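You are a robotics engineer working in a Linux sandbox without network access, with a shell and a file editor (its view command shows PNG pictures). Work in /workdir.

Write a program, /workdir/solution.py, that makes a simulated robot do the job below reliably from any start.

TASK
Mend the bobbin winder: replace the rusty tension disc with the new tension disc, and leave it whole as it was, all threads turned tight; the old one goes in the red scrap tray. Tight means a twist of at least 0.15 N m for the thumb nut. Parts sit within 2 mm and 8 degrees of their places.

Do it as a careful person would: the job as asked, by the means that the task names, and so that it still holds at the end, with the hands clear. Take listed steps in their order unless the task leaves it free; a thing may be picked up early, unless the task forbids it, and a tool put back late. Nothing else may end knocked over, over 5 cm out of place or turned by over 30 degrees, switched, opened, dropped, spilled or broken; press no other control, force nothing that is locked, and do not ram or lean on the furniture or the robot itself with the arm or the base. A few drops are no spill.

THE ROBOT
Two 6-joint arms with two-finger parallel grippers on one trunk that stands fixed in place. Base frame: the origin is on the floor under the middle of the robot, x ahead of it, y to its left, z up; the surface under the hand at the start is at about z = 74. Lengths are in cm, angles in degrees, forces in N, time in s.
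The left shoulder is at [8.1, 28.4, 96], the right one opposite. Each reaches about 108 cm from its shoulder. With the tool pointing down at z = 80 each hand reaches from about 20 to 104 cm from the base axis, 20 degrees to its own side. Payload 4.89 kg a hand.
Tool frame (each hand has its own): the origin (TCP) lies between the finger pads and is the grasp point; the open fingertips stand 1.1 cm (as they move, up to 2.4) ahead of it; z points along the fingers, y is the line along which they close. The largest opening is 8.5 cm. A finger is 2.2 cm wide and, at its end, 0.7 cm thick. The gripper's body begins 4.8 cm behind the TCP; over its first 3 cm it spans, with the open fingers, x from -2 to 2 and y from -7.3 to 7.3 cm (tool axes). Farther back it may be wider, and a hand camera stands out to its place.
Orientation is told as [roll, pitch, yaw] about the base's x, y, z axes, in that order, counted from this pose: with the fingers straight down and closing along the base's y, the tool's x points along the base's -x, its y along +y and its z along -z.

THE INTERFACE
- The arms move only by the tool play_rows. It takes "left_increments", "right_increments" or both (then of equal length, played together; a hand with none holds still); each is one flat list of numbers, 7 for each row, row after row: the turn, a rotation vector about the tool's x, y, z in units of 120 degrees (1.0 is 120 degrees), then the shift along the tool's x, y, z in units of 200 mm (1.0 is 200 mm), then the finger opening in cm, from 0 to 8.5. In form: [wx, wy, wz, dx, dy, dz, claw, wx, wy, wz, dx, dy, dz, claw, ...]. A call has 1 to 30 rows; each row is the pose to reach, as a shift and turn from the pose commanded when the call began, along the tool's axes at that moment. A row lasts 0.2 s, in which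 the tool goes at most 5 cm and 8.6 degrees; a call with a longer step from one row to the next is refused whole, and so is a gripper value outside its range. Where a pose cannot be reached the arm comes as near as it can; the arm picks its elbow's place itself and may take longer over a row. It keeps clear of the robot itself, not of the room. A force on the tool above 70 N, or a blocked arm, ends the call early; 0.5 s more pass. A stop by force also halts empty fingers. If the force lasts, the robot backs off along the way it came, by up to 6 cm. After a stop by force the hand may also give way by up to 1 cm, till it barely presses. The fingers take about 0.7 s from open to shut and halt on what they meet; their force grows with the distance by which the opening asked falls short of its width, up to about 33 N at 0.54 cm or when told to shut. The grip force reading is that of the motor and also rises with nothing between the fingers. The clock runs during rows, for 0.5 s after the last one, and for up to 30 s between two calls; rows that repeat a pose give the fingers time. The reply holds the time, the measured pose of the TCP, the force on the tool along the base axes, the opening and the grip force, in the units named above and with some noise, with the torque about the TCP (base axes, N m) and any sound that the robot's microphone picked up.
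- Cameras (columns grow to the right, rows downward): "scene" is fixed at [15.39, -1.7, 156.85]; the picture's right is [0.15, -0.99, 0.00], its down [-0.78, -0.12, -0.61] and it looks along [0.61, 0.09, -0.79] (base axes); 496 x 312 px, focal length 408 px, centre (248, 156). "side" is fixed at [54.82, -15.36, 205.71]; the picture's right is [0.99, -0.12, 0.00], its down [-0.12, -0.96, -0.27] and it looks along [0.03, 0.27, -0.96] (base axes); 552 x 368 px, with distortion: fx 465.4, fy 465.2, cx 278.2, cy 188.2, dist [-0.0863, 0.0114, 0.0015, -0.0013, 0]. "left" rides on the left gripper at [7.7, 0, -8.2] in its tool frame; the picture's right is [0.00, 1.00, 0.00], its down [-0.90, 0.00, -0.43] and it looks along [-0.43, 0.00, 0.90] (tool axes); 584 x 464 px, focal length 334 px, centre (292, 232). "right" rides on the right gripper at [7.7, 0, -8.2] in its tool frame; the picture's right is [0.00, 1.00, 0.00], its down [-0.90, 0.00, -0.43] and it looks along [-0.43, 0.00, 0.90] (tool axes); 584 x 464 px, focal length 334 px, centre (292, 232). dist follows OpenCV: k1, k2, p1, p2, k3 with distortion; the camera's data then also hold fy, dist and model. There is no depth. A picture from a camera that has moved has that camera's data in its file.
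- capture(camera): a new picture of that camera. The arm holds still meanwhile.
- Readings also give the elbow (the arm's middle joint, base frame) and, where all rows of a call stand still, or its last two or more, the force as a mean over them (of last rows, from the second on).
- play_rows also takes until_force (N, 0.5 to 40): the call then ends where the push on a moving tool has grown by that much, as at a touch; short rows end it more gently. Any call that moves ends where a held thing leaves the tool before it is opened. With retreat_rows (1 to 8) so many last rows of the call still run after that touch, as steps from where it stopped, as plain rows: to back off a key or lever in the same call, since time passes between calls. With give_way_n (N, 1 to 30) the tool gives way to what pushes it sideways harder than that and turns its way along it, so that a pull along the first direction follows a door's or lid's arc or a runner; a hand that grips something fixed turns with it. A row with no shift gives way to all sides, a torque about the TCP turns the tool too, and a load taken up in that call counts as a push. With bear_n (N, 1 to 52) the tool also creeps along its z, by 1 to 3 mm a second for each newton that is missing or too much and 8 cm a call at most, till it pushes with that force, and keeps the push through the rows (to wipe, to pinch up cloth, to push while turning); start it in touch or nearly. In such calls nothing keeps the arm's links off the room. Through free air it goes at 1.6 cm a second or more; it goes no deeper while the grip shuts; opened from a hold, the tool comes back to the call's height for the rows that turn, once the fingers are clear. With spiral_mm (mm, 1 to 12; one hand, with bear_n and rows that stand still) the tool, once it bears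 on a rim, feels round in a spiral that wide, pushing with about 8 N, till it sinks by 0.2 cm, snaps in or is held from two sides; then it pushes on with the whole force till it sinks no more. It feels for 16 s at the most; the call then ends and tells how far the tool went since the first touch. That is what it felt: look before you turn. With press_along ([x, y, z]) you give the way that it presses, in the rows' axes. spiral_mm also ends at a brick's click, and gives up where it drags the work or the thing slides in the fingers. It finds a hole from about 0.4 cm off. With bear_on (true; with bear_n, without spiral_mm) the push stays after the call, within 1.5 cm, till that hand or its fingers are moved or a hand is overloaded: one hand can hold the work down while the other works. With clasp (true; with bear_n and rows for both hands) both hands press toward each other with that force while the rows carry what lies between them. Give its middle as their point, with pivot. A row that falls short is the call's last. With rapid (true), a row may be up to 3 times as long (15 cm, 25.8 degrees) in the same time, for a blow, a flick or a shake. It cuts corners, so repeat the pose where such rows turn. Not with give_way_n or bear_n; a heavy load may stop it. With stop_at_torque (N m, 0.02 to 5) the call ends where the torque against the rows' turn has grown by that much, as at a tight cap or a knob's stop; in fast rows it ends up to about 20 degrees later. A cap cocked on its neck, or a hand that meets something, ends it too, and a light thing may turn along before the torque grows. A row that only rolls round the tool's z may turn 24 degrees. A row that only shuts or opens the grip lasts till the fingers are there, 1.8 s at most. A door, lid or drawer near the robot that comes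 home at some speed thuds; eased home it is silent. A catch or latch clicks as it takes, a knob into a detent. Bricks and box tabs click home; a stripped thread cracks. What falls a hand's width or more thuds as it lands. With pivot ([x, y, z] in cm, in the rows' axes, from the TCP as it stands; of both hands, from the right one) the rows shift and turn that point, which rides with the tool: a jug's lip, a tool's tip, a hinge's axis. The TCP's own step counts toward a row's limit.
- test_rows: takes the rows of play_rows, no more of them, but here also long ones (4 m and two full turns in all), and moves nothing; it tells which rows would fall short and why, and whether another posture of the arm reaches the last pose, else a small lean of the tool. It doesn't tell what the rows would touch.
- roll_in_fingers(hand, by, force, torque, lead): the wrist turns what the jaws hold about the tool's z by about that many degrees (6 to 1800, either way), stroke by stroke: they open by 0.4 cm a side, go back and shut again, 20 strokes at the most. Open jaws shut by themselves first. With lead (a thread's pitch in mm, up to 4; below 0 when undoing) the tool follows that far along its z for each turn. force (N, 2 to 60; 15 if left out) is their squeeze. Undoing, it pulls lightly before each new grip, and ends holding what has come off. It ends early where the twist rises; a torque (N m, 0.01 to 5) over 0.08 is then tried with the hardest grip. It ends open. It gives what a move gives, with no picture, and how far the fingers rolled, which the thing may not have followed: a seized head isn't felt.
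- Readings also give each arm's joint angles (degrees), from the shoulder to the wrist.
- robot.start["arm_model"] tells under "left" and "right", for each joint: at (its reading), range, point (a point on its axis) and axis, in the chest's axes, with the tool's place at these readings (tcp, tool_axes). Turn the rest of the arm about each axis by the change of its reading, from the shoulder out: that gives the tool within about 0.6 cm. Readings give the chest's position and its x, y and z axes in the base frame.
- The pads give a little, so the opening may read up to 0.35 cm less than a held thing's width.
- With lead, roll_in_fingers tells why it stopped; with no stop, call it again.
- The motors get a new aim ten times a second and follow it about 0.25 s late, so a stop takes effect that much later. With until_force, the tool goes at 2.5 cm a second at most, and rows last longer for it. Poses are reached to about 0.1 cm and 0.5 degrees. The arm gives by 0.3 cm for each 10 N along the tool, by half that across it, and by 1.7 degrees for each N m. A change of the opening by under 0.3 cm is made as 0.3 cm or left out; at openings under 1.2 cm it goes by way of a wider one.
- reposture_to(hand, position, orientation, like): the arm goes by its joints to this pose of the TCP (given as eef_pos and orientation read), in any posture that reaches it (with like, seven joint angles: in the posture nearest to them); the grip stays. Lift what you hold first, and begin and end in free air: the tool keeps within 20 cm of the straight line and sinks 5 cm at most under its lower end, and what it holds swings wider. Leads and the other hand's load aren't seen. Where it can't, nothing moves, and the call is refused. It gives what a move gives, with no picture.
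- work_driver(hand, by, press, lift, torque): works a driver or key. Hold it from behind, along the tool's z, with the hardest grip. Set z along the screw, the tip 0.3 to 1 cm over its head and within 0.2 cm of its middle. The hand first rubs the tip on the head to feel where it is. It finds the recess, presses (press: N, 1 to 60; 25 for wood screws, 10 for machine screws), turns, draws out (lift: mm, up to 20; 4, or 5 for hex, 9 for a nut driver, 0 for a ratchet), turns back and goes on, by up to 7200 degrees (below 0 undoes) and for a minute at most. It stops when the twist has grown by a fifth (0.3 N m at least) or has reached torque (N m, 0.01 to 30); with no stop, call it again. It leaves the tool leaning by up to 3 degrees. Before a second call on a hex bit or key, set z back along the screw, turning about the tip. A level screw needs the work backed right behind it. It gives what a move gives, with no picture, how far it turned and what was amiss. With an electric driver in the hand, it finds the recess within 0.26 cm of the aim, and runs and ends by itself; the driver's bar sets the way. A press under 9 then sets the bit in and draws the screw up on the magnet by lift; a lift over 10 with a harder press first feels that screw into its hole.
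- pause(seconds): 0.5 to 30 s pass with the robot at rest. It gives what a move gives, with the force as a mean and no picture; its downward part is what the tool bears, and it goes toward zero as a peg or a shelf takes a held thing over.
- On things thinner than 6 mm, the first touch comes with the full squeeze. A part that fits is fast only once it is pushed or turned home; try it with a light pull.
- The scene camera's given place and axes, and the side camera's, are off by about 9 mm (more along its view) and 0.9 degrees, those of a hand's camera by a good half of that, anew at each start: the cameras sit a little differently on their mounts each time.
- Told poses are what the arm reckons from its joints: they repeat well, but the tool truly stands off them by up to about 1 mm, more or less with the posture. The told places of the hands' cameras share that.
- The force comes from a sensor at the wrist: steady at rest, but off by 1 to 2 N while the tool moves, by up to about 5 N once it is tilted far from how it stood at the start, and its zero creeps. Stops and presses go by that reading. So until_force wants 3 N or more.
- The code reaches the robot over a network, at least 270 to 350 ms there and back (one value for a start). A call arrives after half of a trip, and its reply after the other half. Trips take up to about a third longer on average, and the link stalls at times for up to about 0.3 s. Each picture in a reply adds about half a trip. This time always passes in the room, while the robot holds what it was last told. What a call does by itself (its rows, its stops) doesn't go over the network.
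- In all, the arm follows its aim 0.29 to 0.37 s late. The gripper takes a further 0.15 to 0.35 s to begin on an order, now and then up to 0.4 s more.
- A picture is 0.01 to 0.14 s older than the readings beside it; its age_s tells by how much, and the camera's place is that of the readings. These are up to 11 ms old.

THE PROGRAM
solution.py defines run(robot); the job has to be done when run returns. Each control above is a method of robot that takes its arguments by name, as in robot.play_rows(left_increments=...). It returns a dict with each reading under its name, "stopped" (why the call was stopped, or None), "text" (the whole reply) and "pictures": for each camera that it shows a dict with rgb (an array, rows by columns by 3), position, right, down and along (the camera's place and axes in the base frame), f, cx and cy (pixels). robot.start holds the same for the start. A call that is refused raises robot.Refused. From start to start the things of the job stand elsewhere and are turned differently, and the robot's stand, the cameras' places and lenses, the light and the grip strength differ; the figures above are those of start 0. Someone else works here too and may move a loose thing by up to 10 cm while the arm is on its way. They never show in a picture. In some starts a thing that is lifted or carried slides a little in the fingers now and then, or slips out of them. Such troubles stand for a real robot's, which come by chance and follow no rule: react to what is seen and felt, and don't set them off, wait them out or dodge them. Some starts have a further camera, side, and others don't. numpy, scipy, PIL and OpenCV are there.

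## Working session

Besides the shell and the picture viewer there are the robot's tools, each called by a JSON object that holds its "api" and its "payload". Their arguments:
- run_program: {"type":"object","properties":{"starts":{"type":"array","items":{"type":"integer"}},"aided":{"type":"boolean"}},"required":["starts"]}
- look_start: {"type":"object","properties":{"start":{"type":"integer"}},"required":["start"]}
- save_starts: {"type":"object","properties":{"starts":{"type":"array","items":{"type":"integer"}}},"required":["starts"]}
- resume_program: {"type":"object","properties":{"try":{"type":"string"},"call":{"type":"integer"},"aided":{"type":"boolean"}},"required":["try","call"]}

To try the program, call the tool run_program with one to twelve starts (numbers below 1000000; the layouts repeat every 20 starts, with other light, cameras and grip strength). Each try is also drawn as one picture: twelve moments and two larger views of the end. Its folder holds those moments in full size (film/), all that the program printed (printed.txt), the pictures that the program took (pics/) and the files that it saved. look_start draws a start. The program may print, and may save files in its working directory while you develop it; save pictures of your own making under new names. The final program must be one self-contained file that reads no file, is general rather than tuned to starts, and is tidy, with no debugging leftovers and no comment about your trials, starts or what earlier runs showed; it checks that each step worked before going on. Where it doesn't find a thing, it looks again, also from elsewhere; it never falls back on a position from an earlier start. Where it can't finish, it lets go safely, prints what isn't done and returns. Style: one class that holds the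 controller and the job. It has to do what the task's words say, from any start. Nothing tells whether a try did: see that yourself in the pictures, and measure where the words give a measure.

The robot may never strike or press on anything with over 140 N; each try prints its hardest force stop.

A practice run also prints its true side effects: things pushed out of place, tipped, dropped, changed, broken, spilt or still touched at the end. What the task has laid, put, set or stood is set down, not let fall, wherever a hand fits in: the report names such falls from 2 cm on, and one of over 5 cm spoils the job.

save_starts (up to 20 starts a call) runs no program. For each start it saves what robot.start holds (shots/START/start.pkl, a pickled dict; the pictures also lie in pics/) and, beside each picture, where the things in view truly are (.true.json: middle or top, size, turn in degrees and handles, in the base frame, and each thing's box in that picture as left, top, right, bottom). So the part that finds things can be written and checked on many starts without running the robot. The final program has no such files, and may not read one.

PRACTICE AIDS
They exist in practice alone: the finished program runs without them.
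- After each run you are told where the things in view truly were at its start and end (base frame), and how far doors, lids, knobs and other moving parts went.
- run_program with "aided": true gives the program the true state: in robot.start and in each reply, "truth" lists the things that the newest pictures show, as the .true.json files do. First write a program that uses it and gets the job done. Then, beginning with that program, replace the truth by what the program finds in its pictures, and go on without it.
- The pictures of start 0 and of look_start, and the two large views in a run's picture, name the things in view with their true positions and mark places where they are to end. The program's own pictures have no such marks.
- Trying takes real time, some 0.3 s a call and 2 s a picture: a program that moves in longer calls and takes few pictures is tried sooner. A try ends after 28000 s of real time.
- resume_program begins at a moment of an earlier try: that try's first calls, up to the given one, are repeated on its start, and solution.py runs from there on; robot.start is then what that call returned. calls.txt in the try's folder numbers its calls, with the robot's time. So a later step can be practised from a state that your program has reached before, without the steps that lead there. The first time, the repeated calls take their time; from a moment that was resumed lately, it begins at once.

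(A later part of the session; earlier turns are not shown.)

View /workdir/v/scenes0.png

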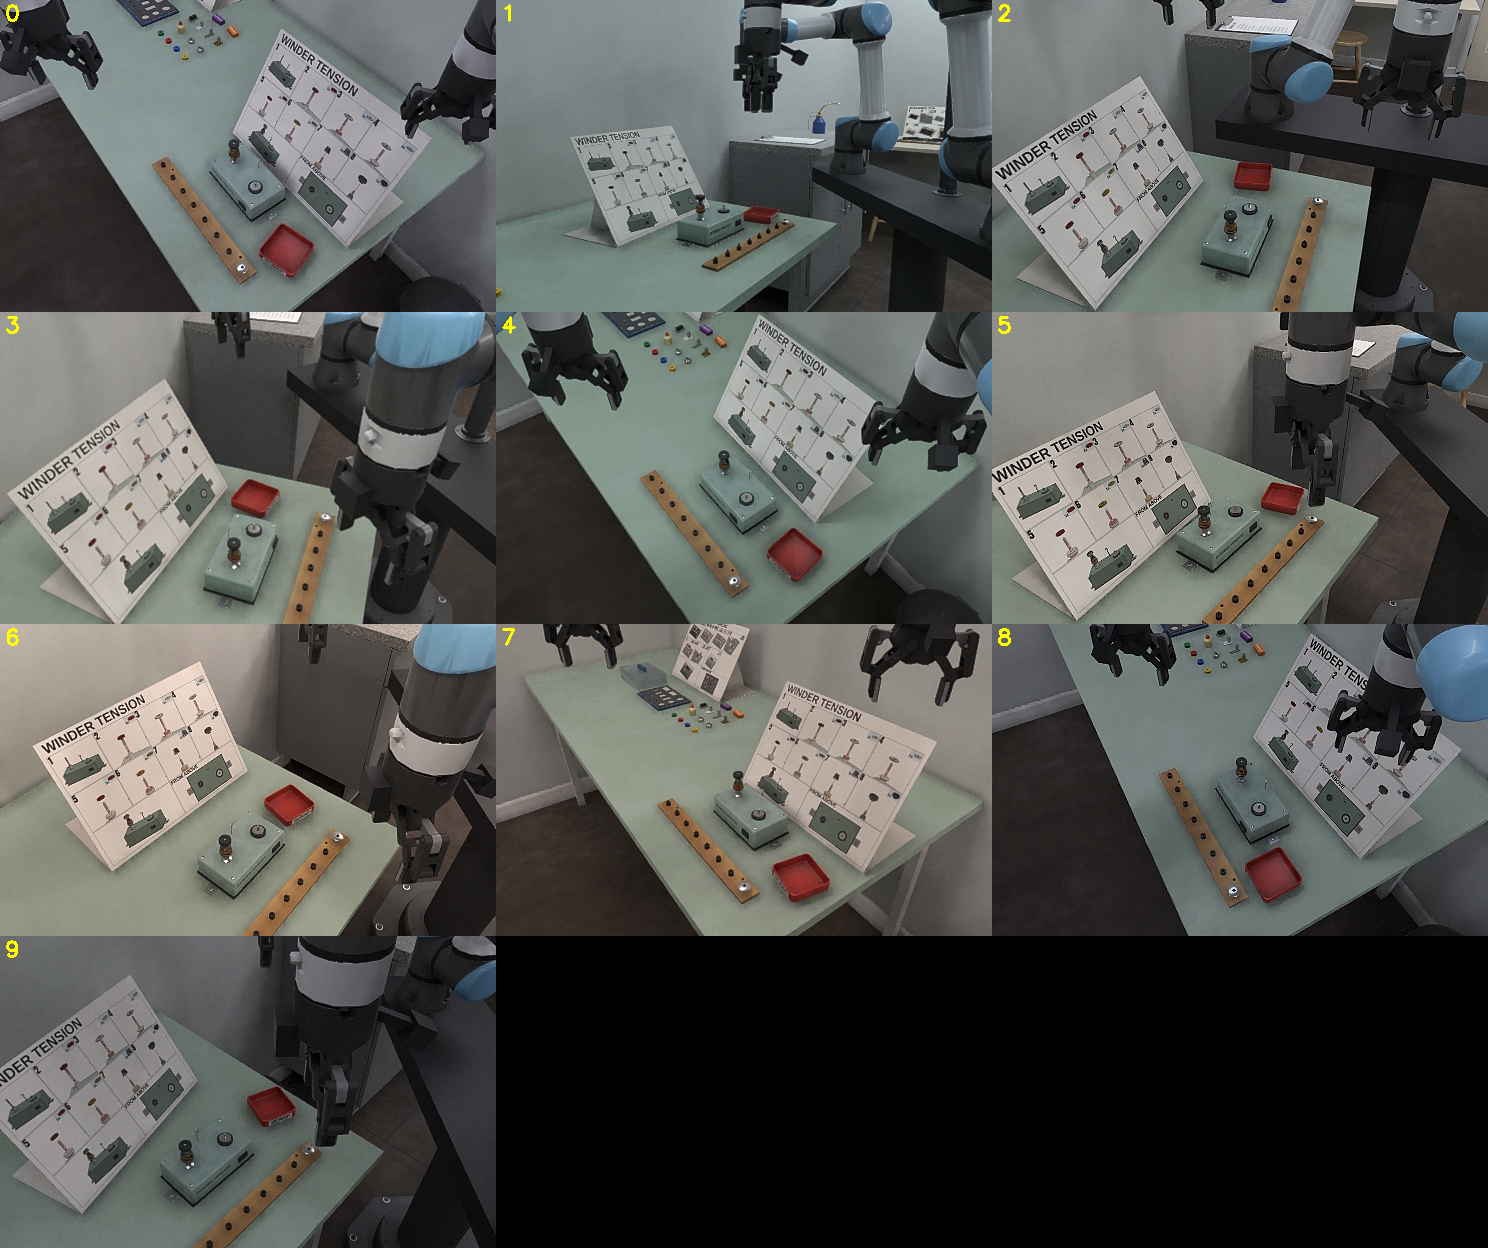

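View /workdir/v/scenes1.png

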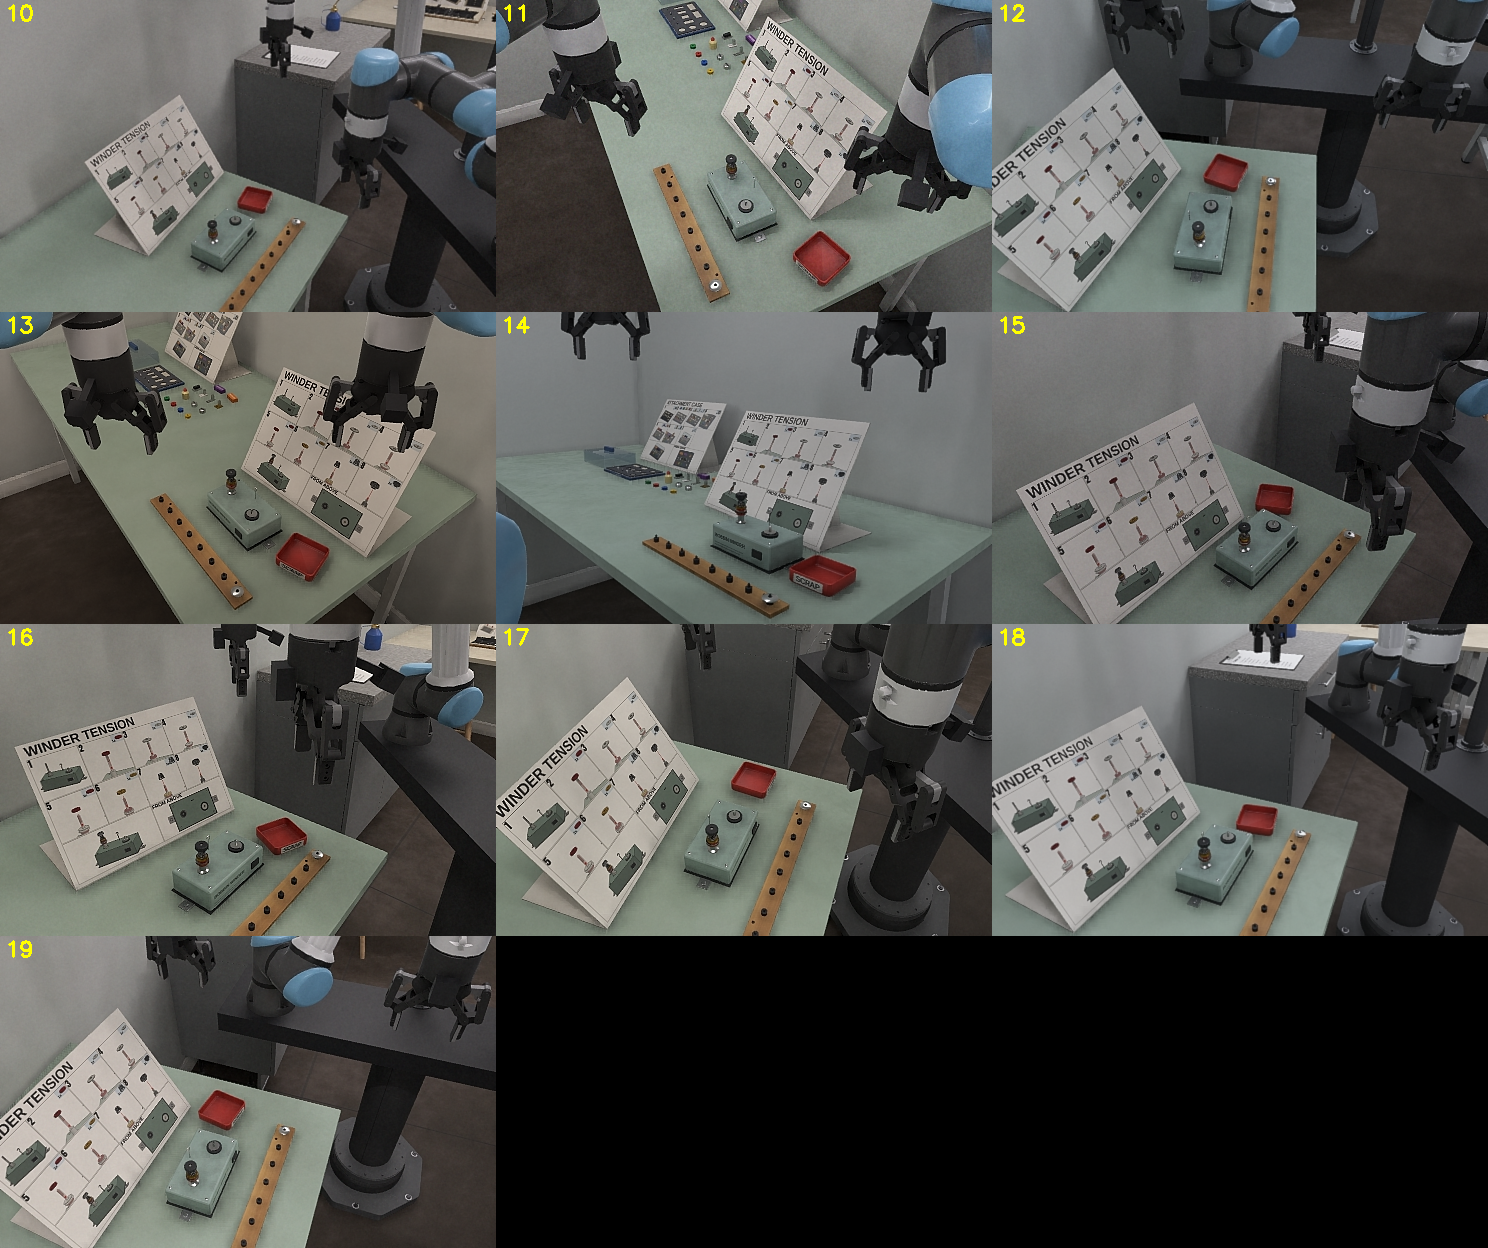

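```bash
cd /workdir; python3 -c "
import json
for s in range(20):
    seen={}
    for c in ['scene','left','right','side']:
        for t in json.load(open(f'shots/{s}/pics/000_{c}.true.json'))['things']:
            k=(t['name'],tuple(t.get('centre',t.get('top'))))
            seen.setdefault(k,t)
    print('--',s)
    for k,t in sorted(seen.items(),key=lambda kv:(kv[0][1][0],kv[0][1][2])):
        print('   ',k[0],k[1],t['size'],t['yaw'],t.get('tilt'),t.get('foot_top_z'))
"
```

```text
-- 0
    tension disc (48.6, 5.5, 75.9) [2.6, 2.6, 0.3] -135.0 180 [75.7, 76.0]
    red scrap tray (54.0, -3.3, 74.4) [8.0, 8.0] -29.0 None None
    scrap tray (54.0, -3.3, 75.2) [9.0, 9.0, 2.5] -119.0 0 [74.0, 76.5]
    rusty tension disc (73.4, 11.2, 81.7) [2.6, 2.6, 0.3] -135.0 180 [81.6, 81.9]
    tension disc (73.4, 11.2, 82.0) [2.6, 2.6, 0.3] -135.0 0 [81.9, 82.2]
    brass washer (73.4, 11.2, 82.8) [2.3, 2.3, 0.4] -135.0 0 [82.6, 83.0]
    tension spring (73.4, 11.2, 83.7) [1.9, 1.9, 1.4] -135.0 0 [83.0, 84.4]
    thumb nut (73.4, 11.2, 85.1) [2.5, 2.5, 1.4] -135.0 0 [84.4, 85.8]
    winder leaflet (78.3, -7.7, 87.3) [42.0, 19.3, 26.5] -134.0 0 [74.0, 100.5]
-- 1
    tension disc (48.6, 5.5, 75.9) [2.6, 2.6, 0.3] -135.0 180 [75.7, 76.0]
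    red scrap tray (53.3, -2.9, 74.4) [8.0, 8.0] -38.0 None None
    scrap tray (53.3, -2.9, 75.2) [9.0, 9.0, 2.5] -128.0 0 [74.0, 76.5]
    rusty tension disc (73.4, 11.2, 81.7) [2.6, 2.6, 0.3] -135.0 180 [81.6, 81.9]
    tension disc (73.4, 11.2, 82.0) [2.6, 2.6, 0.3] -135.0 0 [81.9, 82.2]
    brass washer (73.4, 11.2, 82.8) [2.3, 2.3, 0.4] -135.0 0 [82.6, 83.0]
    tension spring (73.4, 11.2, 83.7) [1.9, 1.9, 1.4] -135.0 0 [83.0, 84.4]
    thumb nut (73.4, 11.2, 85.1) [2.5, 2.5, 1.4] -135.0 0 [84.4, 85.8]
    winder leaflet (87.7, -8.3, 87.3) [42.0, 19.3, 26.5] -130.0 0 [74.0, 100.5]
-- 2
    red scrap tray (33.3, -37.9, 74.4) [8.0, 8.0] -79.0 None None
    scrap tray (33.3, -37.9, 75.2) [9.0, 9.0, 2.5] -169.0 0 [74.0, 76.5]
    tension disc (38.2, -20.5, 75.9) [2.6, 2.6, 0.3] 180.0 180 [75.7, 76.0]
    winder leaflet (58.5, -60.7, 87.3) [42.0, 19.3, 26.5] 176.0 0 [74.0, 100.5]
    rusty tension disc (59.8, -34.0, 81.7) [2.6, 2.6, 0.3] 180.0 180 [81.6, 81.9]
    tension disc (59.8, -34.0, 82.0) [2.6, 2.6, 0.3] 180.0 0 [81.9, 82.2]
    brass washer (59.8, -34.0, 82.8) [2.3, 2.3, 0.4] 180.0 0 [82.6, 83.0]
    tension spring (59.8, -34.0, 83.7) [1.9, 1.9, 1.4] 180.0 0 [83.0, 84.4]
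    thumb nut (59.8, -34.0, 85.1) [2.5, 2.5, 1.4] 180.0 0 [84.4, 85.8]
-- 3
    tension disc (41.5, 5.4, 75.9) [2.6, 2.6, 0.3] -135.0 180 [75.7, 76.0]
    red scrap tray (52.4, -7.4, 74.4) [8.0, 8.0] -56.0 None None
    scrap tray (52.4, -7.4, 75.2) [9.0, 9.0, 2.5] -146.0 0 [74.0, 76.5]
    rusty tension disc (66.3, 11.2, 81.7) [2.6, 2.6, 0.3] -135.0 180 [81.6, 81.9]
    tension disc (66.3, 11.2, 82.0) [2.6, 2.6, 0.3] -135.0 0 [81.9, 82.2]
    felt washer (66.3, 11.2, 82.4) [2.0, 2.0, 0.4] -135.0 0 [82.2, 82.6]
    brass washer (66.3, 11.2, 82.8) [2.3, 2.3, 0.4] -135.0 0 [82.6, 83.0]
    tension spring (66.3, 11.2, 83.7) [1.9, 1.9, 1.4] -135.0 0 [83.0, 84.4]
    thumb nut (66.3, 11.2, 85.1) [2.5, 2.5, 1.4] -135.0 0 [84.4, 85.8]
    winder leaflet (78.7, -9.4, 87.3) [42.0, 19.3, 26.5] -142.0 0 [74.0, 100.5]
-- 4
    tension disc (45.0, 1.9, 75.9) [2.6, 2.6, 0.3] -135.0 180 [75.7, 76.0]
    red scrap tray (52.7, -9.9, 74.4) [8.0, 8.0] -39.0 None None
    scrap tray (52.7, -9.9, 75.2) [9.0, 9.0, 2.5] -129.0 0 [74.0, 76.5]
    rusty tension disc (69.9, 7.6, 81.7) [2.6, 2.6, 0.3] -135.0 180 [81.6, 81.9]
    tension disc (69.9, 7.6, 82.0) [2.6, 2.6, 0.3] -135.0 0 [81.9, 82.2]
    brass washer (69.9, 7.6, 82.8) [2.3, 2.3, 0.4] -135.0 0 [82.6, 83.0]
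    tension spring (69.9, 7.6, 83.7) [1.9, 1.9, 1.4] -135.0 0 [83.0, 84.4]
    thumb nut (69.9, 7.6, 85.1) [2.5, 2.5, 1.4] -135.0 0 [84.4, 85.8]
-- 5
    tension disc (52.1, 9.0, 75.9) [2.6, 2.6, 0.3] -135.0 180 [75.7, 76.0]
    red scrap tray (56.8, -0.4, 74.4) [8.0, 8.0] -29.0 None None
    scrap tray (56.8, -0.4, 75.2) [9.0, 9.0, 2.5] -119.0 0 [74.0, 76.5]
    rusty tension disc (76.9, 14.7, 81.7) [2.6, 2.6, 0.3] -135.0 180 [81.6, 81.9]
    tension disc (76.9, 14.7, 82.0) [2.6, 2.6, 0.3] -135.0 0 [81.9, 82.2]
    brass washer (76.9, 14.7, 82.8) [2.3, 2.3, 0.4] -135.0 0 [82.6, 83.0]
    tension spring (76.9, 14.7, 83.7) [1.9, 1.9, 1.4] -135.0 0 [83.0, 84.4]
    thumb nut (76.9, 14.7, 85.1) [2.5, 2.5, 1.4] -135.0 0 [84.4, 85.8]
-- 6
    tension disc (48.6, 5.4, 75.9) [2.6, 2.6, 0.3] -135.0 180 [75.7, 76.0]
    red scrap tray (57.6, -5.4, 74.4) [8.0, 8.0] -59.0 None None
    scrap tray (57.6, -5.4, 75.2) [9.0, 9.0, 2.5] -149.0 0 [74.0, 76.5]
    rusty tension disc (73.4, 11.2, 81.7) [2.6, 2.6, 0.3] -135.0 180 [81.6, 81.9]
    tension disc (73.4, 11.2, 82.0) [2.6, 2.6, 0.3] -135.0 0 [81.9, 82.2]
    brass washer (73.4, 11.2, 82.8) [2.3, 2.3, 0.4] -135.0 0 [82.6, 83.0]
    tension spring (73.4, 11.2, 83.7) [1.9, 1.9, 1.4] -135.0 0 [83.0, 84.4]
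    thumb nut (73.4, 11.2, 85.1) [2.5, 2.5, 1.4] -135.0 0 [84.4, 85.8]
    winder leaflet (88.3, -12.6, 87.3) [42.0, 19.3, 26.5] -139.0 0 [74.0, 100.5]
-- 7
    tension disc (45.0, 1.9, 75.9) [2.6, 2.6, 0.3] -135.0 180 [75.7, 76.0]
    red scrap tray (49.7, -8.8, 74.4) [8.0, 8.0] -56.0 None None
    scrap tray (49.7, -8.8, 75.2) [9.0, 9.0, 2.5] -146.0 0 [74.0, 76.5]
    rusty tension disc (69.9, 7.6, 81.7) [2.6, 2.6, 0.3] -135.0 180 [81.6, 81.9]
    tension disc (69.9, 7.6, 82.0) [2.6, 2.6, 0.3] -135.0 0 [81.9, 82.2]
    felt washer (69.9, 7.6, 82.4) [2.0, 2.0, 0.4] -135.0 0 [82.2, 82.6]
    brass washer (69.9, 7.6, 82.8) [2.3, 2.3, 0.4] -135.0 0 [82.6, 83.0]
    tension spring (69.9, 7.6, 83.7) [1.9, 1.9, 1.4] -135.0 0 [83.0, 84.4]
    thumb nut (69.9, 7.6, 85.1) [2.5, 2.5, 1.4] -135.0 0 [84.4, 85.8]
    winder leaflet (75.0, -12.9, 87.3) [42.0, 19.3, 26.5] -133.0 0 [74.0, 100.5]
-- 8
    tension disc (45.0, 1.9, 75.9) [2.6, 2.6, 0.3] -135.0 180 [75.7, 76.0]
    red scrap tray (50.8, -4.7, 74.4) [8.0, 8.0] -45.0 None None
    scrap tray (50.8, -4.7, 75.2) [9.0, 9.0, 2.5] -135.0 0 [74.0, 76.5]
    rusty tension disc (69.9, 7.6, 81.7) [2.6, 2.6, 0.3] -135.0 180 [81.6, 81.9]
    tension disc (69.9, 7.6, 82.0) [2.6, 2.6, 0.3] -135.0 0 [81.9, 82.2]
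    brass washer (69.9, 7.6, 82.8) [2.3, 2.3, 0.4] -135.0 0 [82.6, 83.0]
    tension spring (69.9, 7.6, 83.7) [1.9, 1.9, 1.4] -135.0 0 [83.0, 84.4]
    thumb nut (69.9, 7.6, 85.1) [2.5, 2.5, 1.4] -135.0 0 [84.4, 85.8]
    winder leaflet (81.0, -12.5, 87.3) [42.0, 19.3, 26.5] -132.0 0 [74.0, 100.5]
-- 9
    tension disc (45.0, 9.0, 75.9) [2.6, 2.6, 0.3] -135.0 180 [75.7, 76.0]
    red scrap tray (52.2, -4.4, 74.4) [8.0, 8.0] -65.0 None None
    scrap tray (52.2, -4.4, 75.2) [9.0, 9.0, 2.5] -155.0 0 [74.0, 76.5]
    rusty tension disc (69.9, 14.7, 81.7) [2.6, 2.6, 0.3] -135.0 180 [81.6, 81.9]
    tension disc (69.9, 14.7, 82.0) [2.6, 2.6, 0.3] -135.0 0 [81.9, 82.2]
    brass washer (69.9, 14.7, 82.8) [2.3, 2.3, 0.4] -135.0 0 [82.6, 83.0]
    tension spring (69.9, 14.7, 83.7) [1.9, 1.9, 1.4] -135.0 0 [83.0, 84.4]
    thumb nut (69.9, 14.7, 85.1) [2.5, 2.5, 1.4] -135.0 0 [84.4, 85.8]
-- 10
    tension disc (55.6, 12.5, 75.9) [2.6, 2.6, 0.3] -135.0 180 [75.7, 76.0]
    red scrap tray (64.6, -0.3, 74.4) [8.0, 8.0] -33.0 None None
    scrap tray (64.6, -0.3, 75.2) [9.0, 9.0, 2.5] -123.0 0 [74.0, 76.5]
    rusty tension disc (80.5, 18.2, 81.7) [2.6, 2.6, 0.3] -135.0 180 [81.6, 81.9]
    tension disc (80.5, 18.2, 82.0) [2.6, 2.6, 0.3] -135.0 0 [81.9, 82.2]
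    brass washer (80.5, 18.2, 82.8) [2.3, 2.3, 0.4] -135.0 0 [82.6, 83.0]
    tension spring (80.5, 18.2, 83.7) [1.9, 1.9, 1.4] -135.0 0 [83.0, 84.4]
    thumb nut (80.5, 18.2, 85.1) [2.5, 2.5, 1.4] -135.0 0 [84.4, 85.8]
-- 11
    tension disc (45.0, 1.9, 75.9) [2.6, 2.6, 0.3] -135.0 180 [75.7, 76.0]
    red scrap tray (58.3, -16.8, 74.4) [8.0, 8.0] -29.0 None None
    scrap tray (58.3, -16.8, 75.2) [9.0, 9.0, 2.5] -119.0 0 [74.0, 76.5]
    rusty tension disc (69.9, 7.6, 81.7) [2.6, 2.6, 0.3] -135.0 180 [81.6, 81.9]
    tension disc (69.9, 7.6, 82.0) [2.6, 2.6, 0.3] -135.0 0 [81.9, 82.2]
    brass washer (69.9, 7.6, 82.8) [2.3, 2.3, 0.4] -135.0 0 [82.6, 83.0]
    tension spring (69.9, 7.6, 83.7) [1.9, 1.9, 1.4] -135.0 0 [83.0, 84.4]
    thumb nut (69.9, 7.6, 85.1) [2.5, 2.5, 1.4] -135.0 0 [84.4, 85.8]
-- 12
    red scrap tray (46.6, -36.8, 74.4) [8.0, 8.0] -106.0 None None
    scrap tray (46.6, -36.8, 75.2) [9.0, 9.0, 2.5] 164.0 0 [74.0, 76.5]
    tension disc (48.2, -25.5, 75.9) [2.6, 2.6, 0.3] 180.0 180 [75.7, 76.0]
    winder leaflet (62.8, -64.5, 87.3) [42.0, 19.3, 26.5] 161.0 0 [74.0, 100.5]
    rusty tension disc (69.8, -39.0, 81.7) [2.6, 2.6, 0.3] 180.0 180 [81.6, 81.9]
    tension disc (69.8, -39.0, 82.0) [2.6, 2.6, 0.3] 180.0 0 [81.9, 82.2]
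    brass washer (69.8, -39.0, 82.8) [2.3, 2.3, 0.4] 180.0 0 [82.6, 83.0]
    tension spring (69.8, -39.0, 83.7) [1.9, 1.9, 1.4] 180.0 0 [83.0, 84.4]
    thumb nut (69.8, -39.0, 85.1) [2.5, 2.5, 1.4] 180.0 0 [84.4, 85.8]
-- 13
    tension disc (48.6, 5.4, 75.9) [2.6, 2.6, 0.3] -135.0 180 [75.7, 76.0]
    red scrap tray (59.7, -6.9, 74.4) [8.0, 8.0] -26.0 None None
    scrap tray (59.7, -6.9, 75.2) [9.0, 9.0, 2.5] -116.0 0 [74.0, 76.5]
    rusty tension disc (73.4, 11.2, 81.7) [2.6, 2.6, 0.3] -135.0 180 [81.6, 81.9]
    tension disc (73.4, 11.2, 82.0) [2.6, 2.6, 0.3] -135.0 0 [81.9, 82.2]
    brass washer (73.4, 11.2, 82.8) [2.3, 2.3, 0.4] -135.0 0 [82.6, 83.0]
    tension spring (73.4, 11.2, 83.7) [1.9, 1.9, 1.4] -135.0 0 [83.0, 84.4]
    thumb nut (73.4, 11.2, 85.1) [2.5, 2.5, 1.4] -135.0 0 [84.4, 85.8]
    winder leaflet (83.0, -10.8, 87.3) [42.0, 19.3, 26.5] -130.0 0 [74.0, 100.5]
-- 14
    tension disc (48.6, 5.4, 75.9) [2.6, 2.6, 0.3] -135.0 180 [75.7, 76.0]
    red scrap tray (58.3, -4.2, 74.4) [8.0, 8.0] -42.0 None None
    scrap tray (58.3, -4.2, 75.2) [9.0, 9.0, 2.5] -132.0 0 [74.0, 76.5]
    rusty tension disc (73.4, 11.2, 81.7) [2.6, 2.6, 0.3] -135.0 180 [81.6, 81.9]
    tension disc (73.4, 11.2, 82.0) [2.6, 2.6, 0.3] -135.0 0 [81.9, 82.2]
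    brass washer (73.4, 11.2, 82.8) [2.3, 2.3, 0.4] -135.0 0 [82.6, 83.0]
    tension spring (73.4, 11.2, 83.7) [1.9, 1.9, 1.4] -135.0 0 [83.0, 84.4]
    thumb nut (73.4, 11.2, 85.1) [2.5, 2.5, 1.4] -135.0 0 [84.4, 85.8]
    winder leaflet (92.6, 1.7, 87.3) [42.0, 19.3, 26.5] -138.0 0 [74.0, 100.5]
-- 15
    tension disc (45.0, 1.9, 75.9) [2.6, 2.6, 0.3] -135.0 180 [75.7, 76.0]
    red scrap tray (59.7, -12.9, 74.4) [8.0, 8.0] -16.0 None None
    scrap tray (59.7, -12.9, 75.2) [9.0, 9.0, 2.5] -106.0 0 [74.0, 76.5]
    rusty tension disc (69.9, 7.6, 81.7) [2.6, 2.6, 0.3] -135.0 180 [81.6, 81.9]
    tension disc (69.9, 7.6, 82.0) [2.6, 2.6, 0.3] -135.0 0 [81.9, 82.2]
    brass washer (69.9, 7.6, 82.8) [2.3, 2.3, 0.4] -135.0 0 [82.6, 83.0]
    tension spring (69.9, 7.6, 83.7) [1.9, 1.9, 1.4] -135.0 0 [83.0, 84.4]
    thumb nut (69.9, 7.6, 85.1) [2.5, 2.5, 1.4] -135.0 0 [84.4, 85.8]
-- 16
    tension disc (48.6, 5.4, 75.9) [2.6, 2.6, 0.3] -135.0 180 [75.7, 76.0]
    red scrap tray (54.8, -2.5, 74.4) [8.0, 8.0] -69.0 None None
    scrap tray (54.8, -2.5, 75.2) [9.0, 9.0, 2.5] -159.0 0 [74.0, 76.5]
    rusty tension disc (73.4, 11.2, 81.7) [2.6, 2.6, 0.3] -135.0 180 [81.6, 81.9]
    tension disc (73.4, 11.2, 82.0) [2.6, 2.6, 0.3] -135.0 0 [81.9, 82.2]
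    felt washer (73.4, 11.2, 82.4) [2.0, 2.0, 0.4] -135.0 0 [82.2, 82.6]
    brass washer (73.4, 11.2, 82.8) [2.3, 2.3, 0.4] -135.0 0 [82.6, 83.0]
    tension spring (73.4, 11.2, 83.7) [1.9, 1.9, 1.4] -135.0 0 [83.0, 84.4]
    thumb nut (73.4, 11.2, 85.1) [2.5, 2.5, 1.4] -135.0 0 [84.4, 85.8]
    winder leaflet (86.8, -11.8, 87.3) [42.0, 19.3, 26.5] -145.0 0 [74.0, 100.5]
-- 17
    tension disc (45.0, 1.9, 75.9) [2.6, 2.6, 0.3] -135.0 180 [75.7, 76.0]
    red scrap tray (52.2, -11.1, 74.4) [8.0, 8.0] -47.0 None None
    scrap tray (52.2, -11.1, 75.2) [9.0, 9.0, 2.5] -137.0 0 [74.0, 76.5]
    rusty tension disc (69.9, 7.6, 81.7) [2.6, 2.6, 0.3] -135.0 180 [81.6, 81.9]
    tension disc (69.9, 7.6, 82.0) [2.6, 2.6, 0.3] -135.0 0 [81.9, 82.2]
    brass washer (69.9, 7.6, 82.8) [2.3, 2.3, 0.4] -135.0 0 [82.6, 83.0]
    tension spring (69.9, 7.6, 83.7) [1.9, 1.9, 1.4] -135.0 0 [83.0, 84.4]
    thumb nut (69.9, 7.6, 85.1) [2.5, 2.5, 1.4] -135.0 0 [84.4, 85.8]
    winder leaflet (85.8, -8.5, 87.3) [42.0, 19.3, 26.5] -133.0 0 [74.0, 100.5]
-- 18
    tension disc (55.6, 12.5, 75.9) [2.6, 2.6, 0.3] -135.0 180 [75.7, 76.0]
    red scrap tray (62.4, 3.4, 74.4) [8.0, 8.0] -35.0 None None
    scrap tray (62.4, 3.4, 75.2) [9.0, 9.0, 2.5] -125.0 0 [74.0, 76.5]
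    rusty tension disc (80.5, 18.2, 81.7) [2.6, 2.6, 0.3] -135.0 180 [81.6, 81.9]
    tension disc (80.5, 18.2, 82.0) [2.6, 2.6, 0.3] -135.0 0 [81.9, 82.2]
    brass washer (80.5, 18.2, 82.8) [2.3, 2.3, 0.4] -135.0 0 [82.6, 83.0]
    tension spring (80.5, 18.2, 83.7) [1.9, 1.9, 1.4] -135.0 0 [83.0, 84.4]
    thumb nut (80.5, 18.2, 85.1) [2.5, 2.5, 1.4] -135.0 0 [84.4, 85.8]
-- 19
    red scrap tray (46.8, -42.0, 74.4) [8.0, 8.0] -99.0 None None
    scrap tray (46.8, -42.0, 75.2) [9.0, 9.0, 2.5] 171.0 0 [74.0, 76.5]
    tension disc (48.2, -25.5, 75.9) [2.6, 2.6, 0.3] 180.0 180 [75.7, 76.0]
    winder leaflet (67.7, -61.5, 87.3) [42.0, 19.3, 26.5] 175.0 0 [74.0, 100.5]
    rusty tension disc (69.8, -39.0, 81.7) [2.6, 2.6, 0.3] 180.0 180 [81.6, 81.9]
    tension disc (69.8, -39.0, 82.0) [2.6, 2.6, 0.3] 180.0 0 [81.9, 82.2]
    brass washer (69.8, -39.0, 82.8) [2.3, 2.3, 0.4] 180.0 0 [82.6, 83.0]
    tension spring (69.8, -39.0, 83.7) [1.9, 1.9, 1.4] 180.0 0 [83.0, 84.4]
    thumb nut (69.8, -39.0, 85.1) [2.5, 2.5, 1.4] 180.0 0 [84.4, 85.8]
```

```bash
cd /workdir; mkdir -p dev; cat > dev/base.py <<'EOF'
import numpy as np, cv2, pickle
from scipy.spatial.transform import Rotation as Rot
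R0=np.diag([-1.,1.,-1.])
def rot_of(o): return Rot.from_euler('xyz',o,degrees=True).as_matrix()@R0
def down(yaw,pitch=0): return Rot.from_euler('z',yaw,degrees=True).as_matrix()@Rot.from_euler('y',pitch,degrees=True).as_matrix()@R0
class B:
    def __init__(s,robot):
        s.r=robot; s.last=robot.start; s.n=0
        s.claw={'left':8.5,'right':8.5}
    def pose(s,h): return np.array(s.last[h+'_eef_pos']),rot_of(s.last[h+'_orientation'])
    def go(s,h,p,R=None,claw=None,step=4.0,hold=1,**kw):
        if claw is not None: s.claw[h]=claw
        while True:
            p0,Ra=s.pose(h)
            Rb=Ra if R is None else R
            w=Rot.from_matrix(Ra.T@Rb).as_rotvec(degrees=True); d=Ra.T@(np.array(p)-p0)
            n=int(max(1,np.ceil(np.linalg.norm(d)/step),np.ceil(np.linalg.norm(w)/8)))
            m=min(n,30-hold)
            rows=[]
            for i in list(range(1,m+1))+[m]*hold: rows+=list(w*i/n/120)+list(d*i/n/20)+[s.claw[h]]
            s.last=s.r.play_rows(**{h+'_increments':[float(x) for x in rows]},**kw)
            if m==n or s.last['stopped']: return s.last
    def snap(s,h,name=None):
        r=s.r.capture(camera=h); pic=r['pictures'][h]
        s.n+=1
        pickle.dump({'pic':pic,'pos':s.last.get(h+'_eef_pos'),'ori':s.last.get(h+'_orientation'),'truth':r.get('truth')},open(f'snap_{s.n:03d}_{name}.pkl','wb'))
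        return pic
EOF
cat dev/base.py > solution.py; cat >> solution.py <<'EOF'
def run(robot):
    b=B(robot); h='left'
    print(robot.start['truth'])
    post=np.array([73.4,11.2,85.8])
    r=b.go(h,[60,20,105],down(-45)); print(r['text']); print(list(r), list(r['pictures']))
    r=b.go(h,[66,8,100],down(-45,-25)); print(r['text'])
    b.snap(h,'leaf')
    r=b.go(h,[62,1,98],down(-45,-25)); b.snap(h,'leaf')
    r=b.go(h,[72,11,98],down(-45,-25)); b.snap(h,'leaf')
    r=b.go(h,post+[0,0,8],down(0)); b.snap(h,'post')
    r=b.go(h,post+[0,0,3],down(0)); b.snap(h,'post')
    r=b.go(h,post+[0,0,3],down(-45)); b.snap(h,'post')
    r=b.go(h,post+[0,0,-1],down(-45)); b.snap(h,'post')
    r=b.go(h,post+[0,0,5],down(-45));
    r=b.go(h,post+[-4,4,3],down(-45,-30)); b.snap(h,'post')
    r=b.go(h,[58,15,92],down(-45)); b.snap(h,'strip')
    r=b.go(h,[48.6,5.5,84],down(-45)); b.snap(h,'strip')
    r=b.go(h,[48.6,5.5,79],down(-45)); b.snap(h,'strip')
    r=b.go(h,[46.6,7.5,79.5],down(-45,-30)); b.snap(h,'strip')
    r=b.go(h,[53.6,14.5,79.5],down(-45,-30)); b.snap(h,'strip')
    print(r['text'])
EOF
```

```text
(no output)
```

{"api": "run_program", "payload": {"starts": [0], "aided": true}}

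```text
start 0: the program ran to its end; ended at 36 s after 28 calls; force stops 0; side effects: none; picture: runs/002_start0/film.png
truly, at the start (base frame, cm): tension disc middle [48.6, 5.5, 75.9], turned -135.0 degrees; tension disc middle [73.4, 11.2, 82.0], turned -135.0 degrees; brass washer middle [73.4, 11.2, 82.8], turned -135.0 degrees; tension spring middle [73.4, 11.2, 83.7], turned -135.0 degrees; thumb nut middle [73.4, 11.2, 85.1], turned -135.0 degrees; rusty tension disc middle [73.4, 11.2, 81.7], turned -135.0 degrees; red scrap tray top [54.0, -3.3, 74.4], turned -29.0 degrees; winder leaflet middle [78.3, -7.7, 87.3], turned -134.0 degrees; scrap tray middle [54.0, -3.3, 75.2], turned -119.0 degrees
truly, at the end (base frame, cm): tension disc middle [48.6, 5.5, 75.9], turned -135.0 degrees; tension disc middle [73.4, 11.2, 82.0], turned -135.0 degrees; felt washer middle [73.4, 11.2, 82.4], turned -135.0 degrees; brass washer middle [73.4, 11.2, 82.8], turned -135.0 degrees; thumb nut middle [73.4, 11.2, 85.1], turned -135.0 degrees; rusty tension disc middle [73.4, 11.2, 81.7], turned -135.0 degrees; red scrap tray top [54.0, -3.3, 74.4], turned -29.0 degrees; scrap tray middle [54.0, -3.3, 75.2], turned -119.0 degrees; winder leaflet middle [78.3, -7.7, 87.3], turned -134.0 degrees
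left_finger_gap: 8.51
left_grip_force: 0.1
left_joint angles: [8.9, 11.5, 0.0, 91.0, 102.4, 89.9, -36.3]
left_elbow: [14.31, 40.0, 137.6]
right_eef_pos: [63.83, -25.5, 106.01]
right_orientation: [0.1, -0.1, 0.1]
right_wrist_force: [0.1, 0.1, -0.2]
right_torque: [-0.02, 0.01, -0.01]
right_finger_gap: 8.51
right_grip_force: 0.0
right_joint angles: [3.0, 13.6, 0.0, 86.8, 100.5, 89.9, 2.9]
right_elbow: [16.01, -40.79, 137.31]
left joints allow a turn about the tool's z of: [140.0, -210.0]
chest position: [-0.0, 0.02, 96.0]
chest axes: [[1.0, 0.0, 0.0], [0.0, 1.0, 0.0], [0.0, 0.0, 1.0]]
['stopped', 'text', 't', 'left_eef_pos', 'left_orientation', 'left_wrist_force', 'left_torque', 'left_finger_gap', 'left_grip_force', 'left_joint angles', 'left_elbow', 'right_eef_pos', 'right_orientation', 'right_wrist_force', 'right_torque', 'right_finger_gap', 'right_grip_force', 'right_joint angles', 'right_elbow', "left joints allow a turn about the tool's z of", 'chest position', 'chest axes', 'truth', 'pictures'] []
t: 4.3
left_eef_pos: [66.01, 8.01, 99.98]
left_orientation: [-0.1, -25.0, -44.9]
left_wrist_force: [-0.9, -0.3, -2.1]
left_torque: [-0.05, -0.19, 0.08]
left_finger_gap: 8.51
left_grip_force: 0.0
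left_joint angles: [13.8, 18.6, 0.0, 98.8, 139.1, 77.3, -28.7]
left_elbow: [19.01, 38.1, 136.3]
right_eef_pos: [63.82, -25.51, 106.01]
right_orientation: [0.1, -0.1, 0.1]
right_wrist_force: [-0.1, -0.1, -0.1]
right_torque: [0.01, -0.02, 0.02]
right_finger_gap: 8.51
right_grip_force: 0.1
right_joint angles: [3.0, 13.6, 0.0, 86.8, 100.5, 89.9, 2.9]
right_elbow: [16.01, -40.79, 137.31]
left joints allow a turn about the tool's z of: [140.0, -200.0]
chest position: [-0.0, 0.02, 96.0]
chest axes: [[1.0, 0.0, 0.0], [0.0, 1.0, 0.0], [0.0, 0.0, 1.0]]
t: 35.3
left_eef_pos: [53.61, 14.5, 79.54]
left_orientation: [0.0, -29.8, -45.1]
left_wrist_force: [-1.3, -1.8, -1.8]
left_torque: [0.13, -0.27, 0.2]
left_finger_gap: 8.51
left_grip_force: 0.0
left_joint angles: [7.9, 27.9, 0.0, 133.7, 186.2, 72.6, -33.3]
left_elbow: [25.59, 38.61, 133.6]
right_eef_pos: [63.82, -25.53, 106.01]
right_orientation: [0.1, -0.1, 0.1]
right_wrist_force: [0.1, -0.1, 0.3]
right_torque: [0.04, -0.01, 0.0]
right_finger_gap: 8.51
right_grip_force: 0.1
right_joint angles: [3.0, 13.6, 0.0, 86.8, 100.5, 89.9, 2.9]
right_elbow: [16.01, -40.79, 137.31]
left joints allow a turn about the tool's z of: [140.0, -200.0]
chest position: [-0.0, 0.02, 96.0]
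chest axes: [[1.0, 0.0, 0.0], [0.0, 1.0, 0.0], [0.0, 0.0, 1.0]]
```

```bash
cd /workdir; ls runs/002_start0 runs/002_start0/pics; cat runs/002_start0/calls.txt | head -20; ls
```

```text
runs/002_start0:
calls.txt
film
film.png
pics
printed.txt
snap_001_leaf.pkl
snap_002_leaf.pkl
snap_003_leaf.pkl
snap_004_post.pkl
snap_005_post.pkl
snap_006_post.pkl
snap_007_post.pkl
snap_008_post.pkl
snap_009_strip.pkl
snap_010_strip.pkl
snap_011_strip.pkl
snap_012_strip.pkl
snap_013_strip.pkl
solution.py

runs/002_start0/pics:
000_left.json
000_left.png
000_right.json
000_right.png
000_scene.json
000_scene.png
000_side.json
000_side.png
003_left.json
003_left.png
006_left.json
006_left.png
008_left.json
008_left.png
011_left.json
011_left.png
013_left.json
013_left.png
015_left.json
015_left.png
018_left.json
018_left.png
022_left.json
022_left.png
024_left.json
024_left.png
026_left.json
026_left.png
029_left.json
029_left.png
031_left.json
031_left.png
034_left.json
034_left.png
1 2.3 s play_rows
2 4.3 s play_rows
3 4.6 s capture
4 6.6 s play_rows
5 6.9 s capture
6 9.1 s play_rows
7 9.4 s capture
8 12.2 s play_rows
9 12.5 s capture
10 14.3 s play_rows
11 14.6 s capture
12 17.2 s play_rows
13 17.5 s capture
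14 19.3 s play_rows
15 19.6 s capture
16 21.4 s play_rows
17 23.4 s play_rows
18 23.7 s capture
19 25.9 s play_rows
20 26.2 s capture
dev
pics
runs
shots
solution.py
start0
v
```

View /workdir/runs/002_start0/film.png

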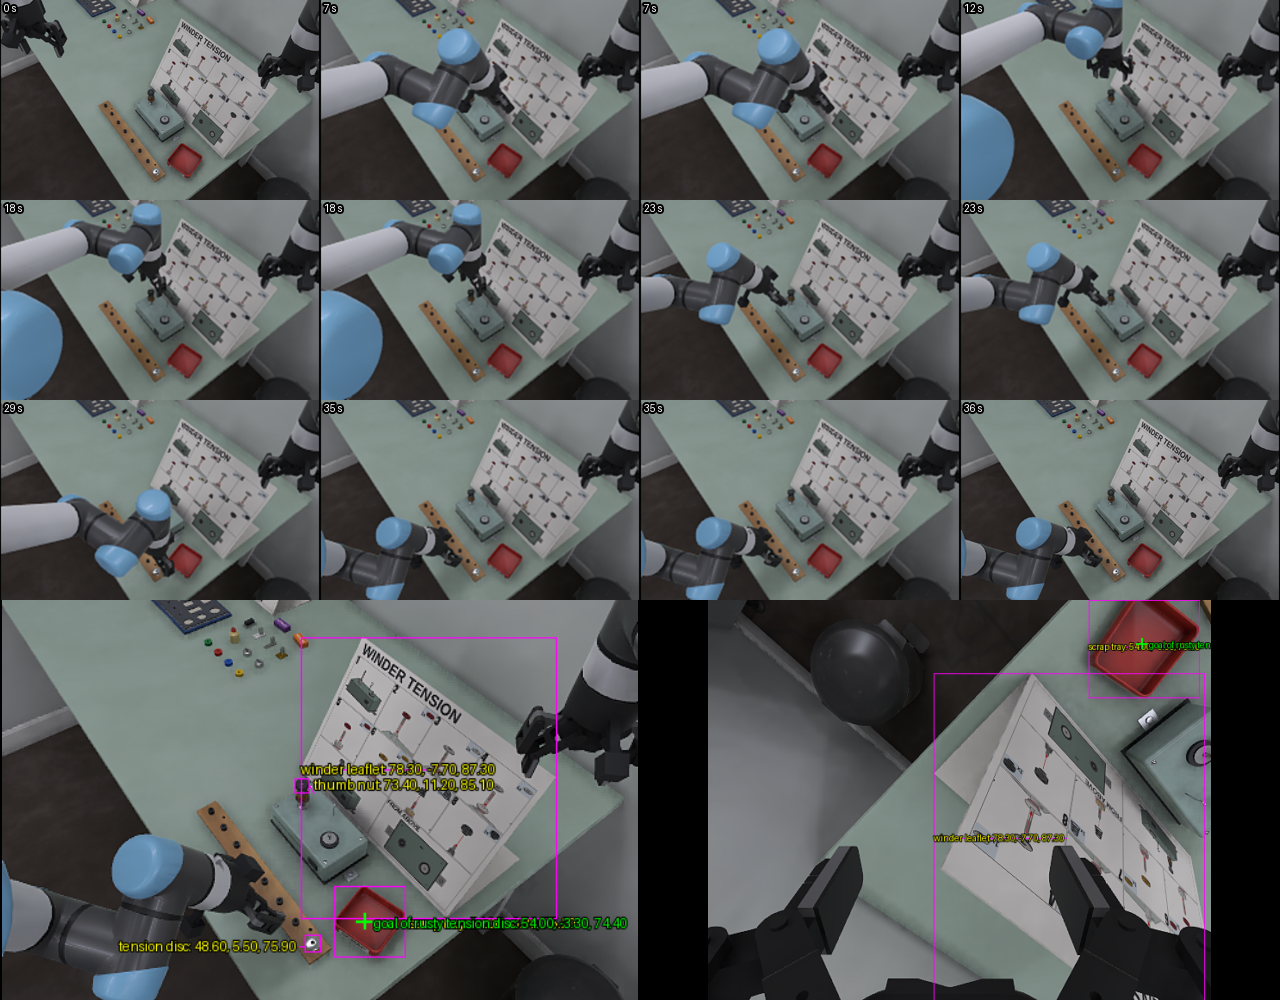

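```bash
cd /workdir; cat > dev/sheet.py <<'EOF'
import sys,cv2,numpy as np,pickle,glob
def load(f):
    if f.endswith('.pkl'): return pickle.load(open(f,'rb'))['pic']['rgb'][:,:,::-1].copy()
    return cv2.imread(f)
def sheet(ims,cols,out):
    h=max(i.shape[0] for i in ims); w=max(i.shape[1] for i in ims)
    ims=[cv2.copyMakeBorder(i,0,h-i.shape[0],0,w-i.shape[1],0) for i in ims]
    while len(ims)%cols: ims.append(ims[0]*0)
    cv2.imwrite(out,np.vstack([np.hstack(ims[i:i+cols]) for i in range(0,len(ims),cols)]))
if __name__=='__main__':
    out,cols,rot=sys.argv[1],int(sys.argv[2]),int(sys.argv[3])
    ims=[]
    for f in sys.argv[4:]:
        im=load(f)
        if rot: im=im[::-1,::-1].copy()
        cv2.putText(im,f.split('/')[-1],(5,18),0,0.5,(0,255,255),1)
        ims.append(im)
    sheet(ims,cols,out)
EOF
python3 dev/sheet.py v/a.png 3 1 runs/002_start0/snap_00[1-6]*; python3 dev/sheet.py v/b.png 3 1 runs/002_start0/snap_00[7-9]* runs/002_start0/snap_01*
```

```text
(no output)
```

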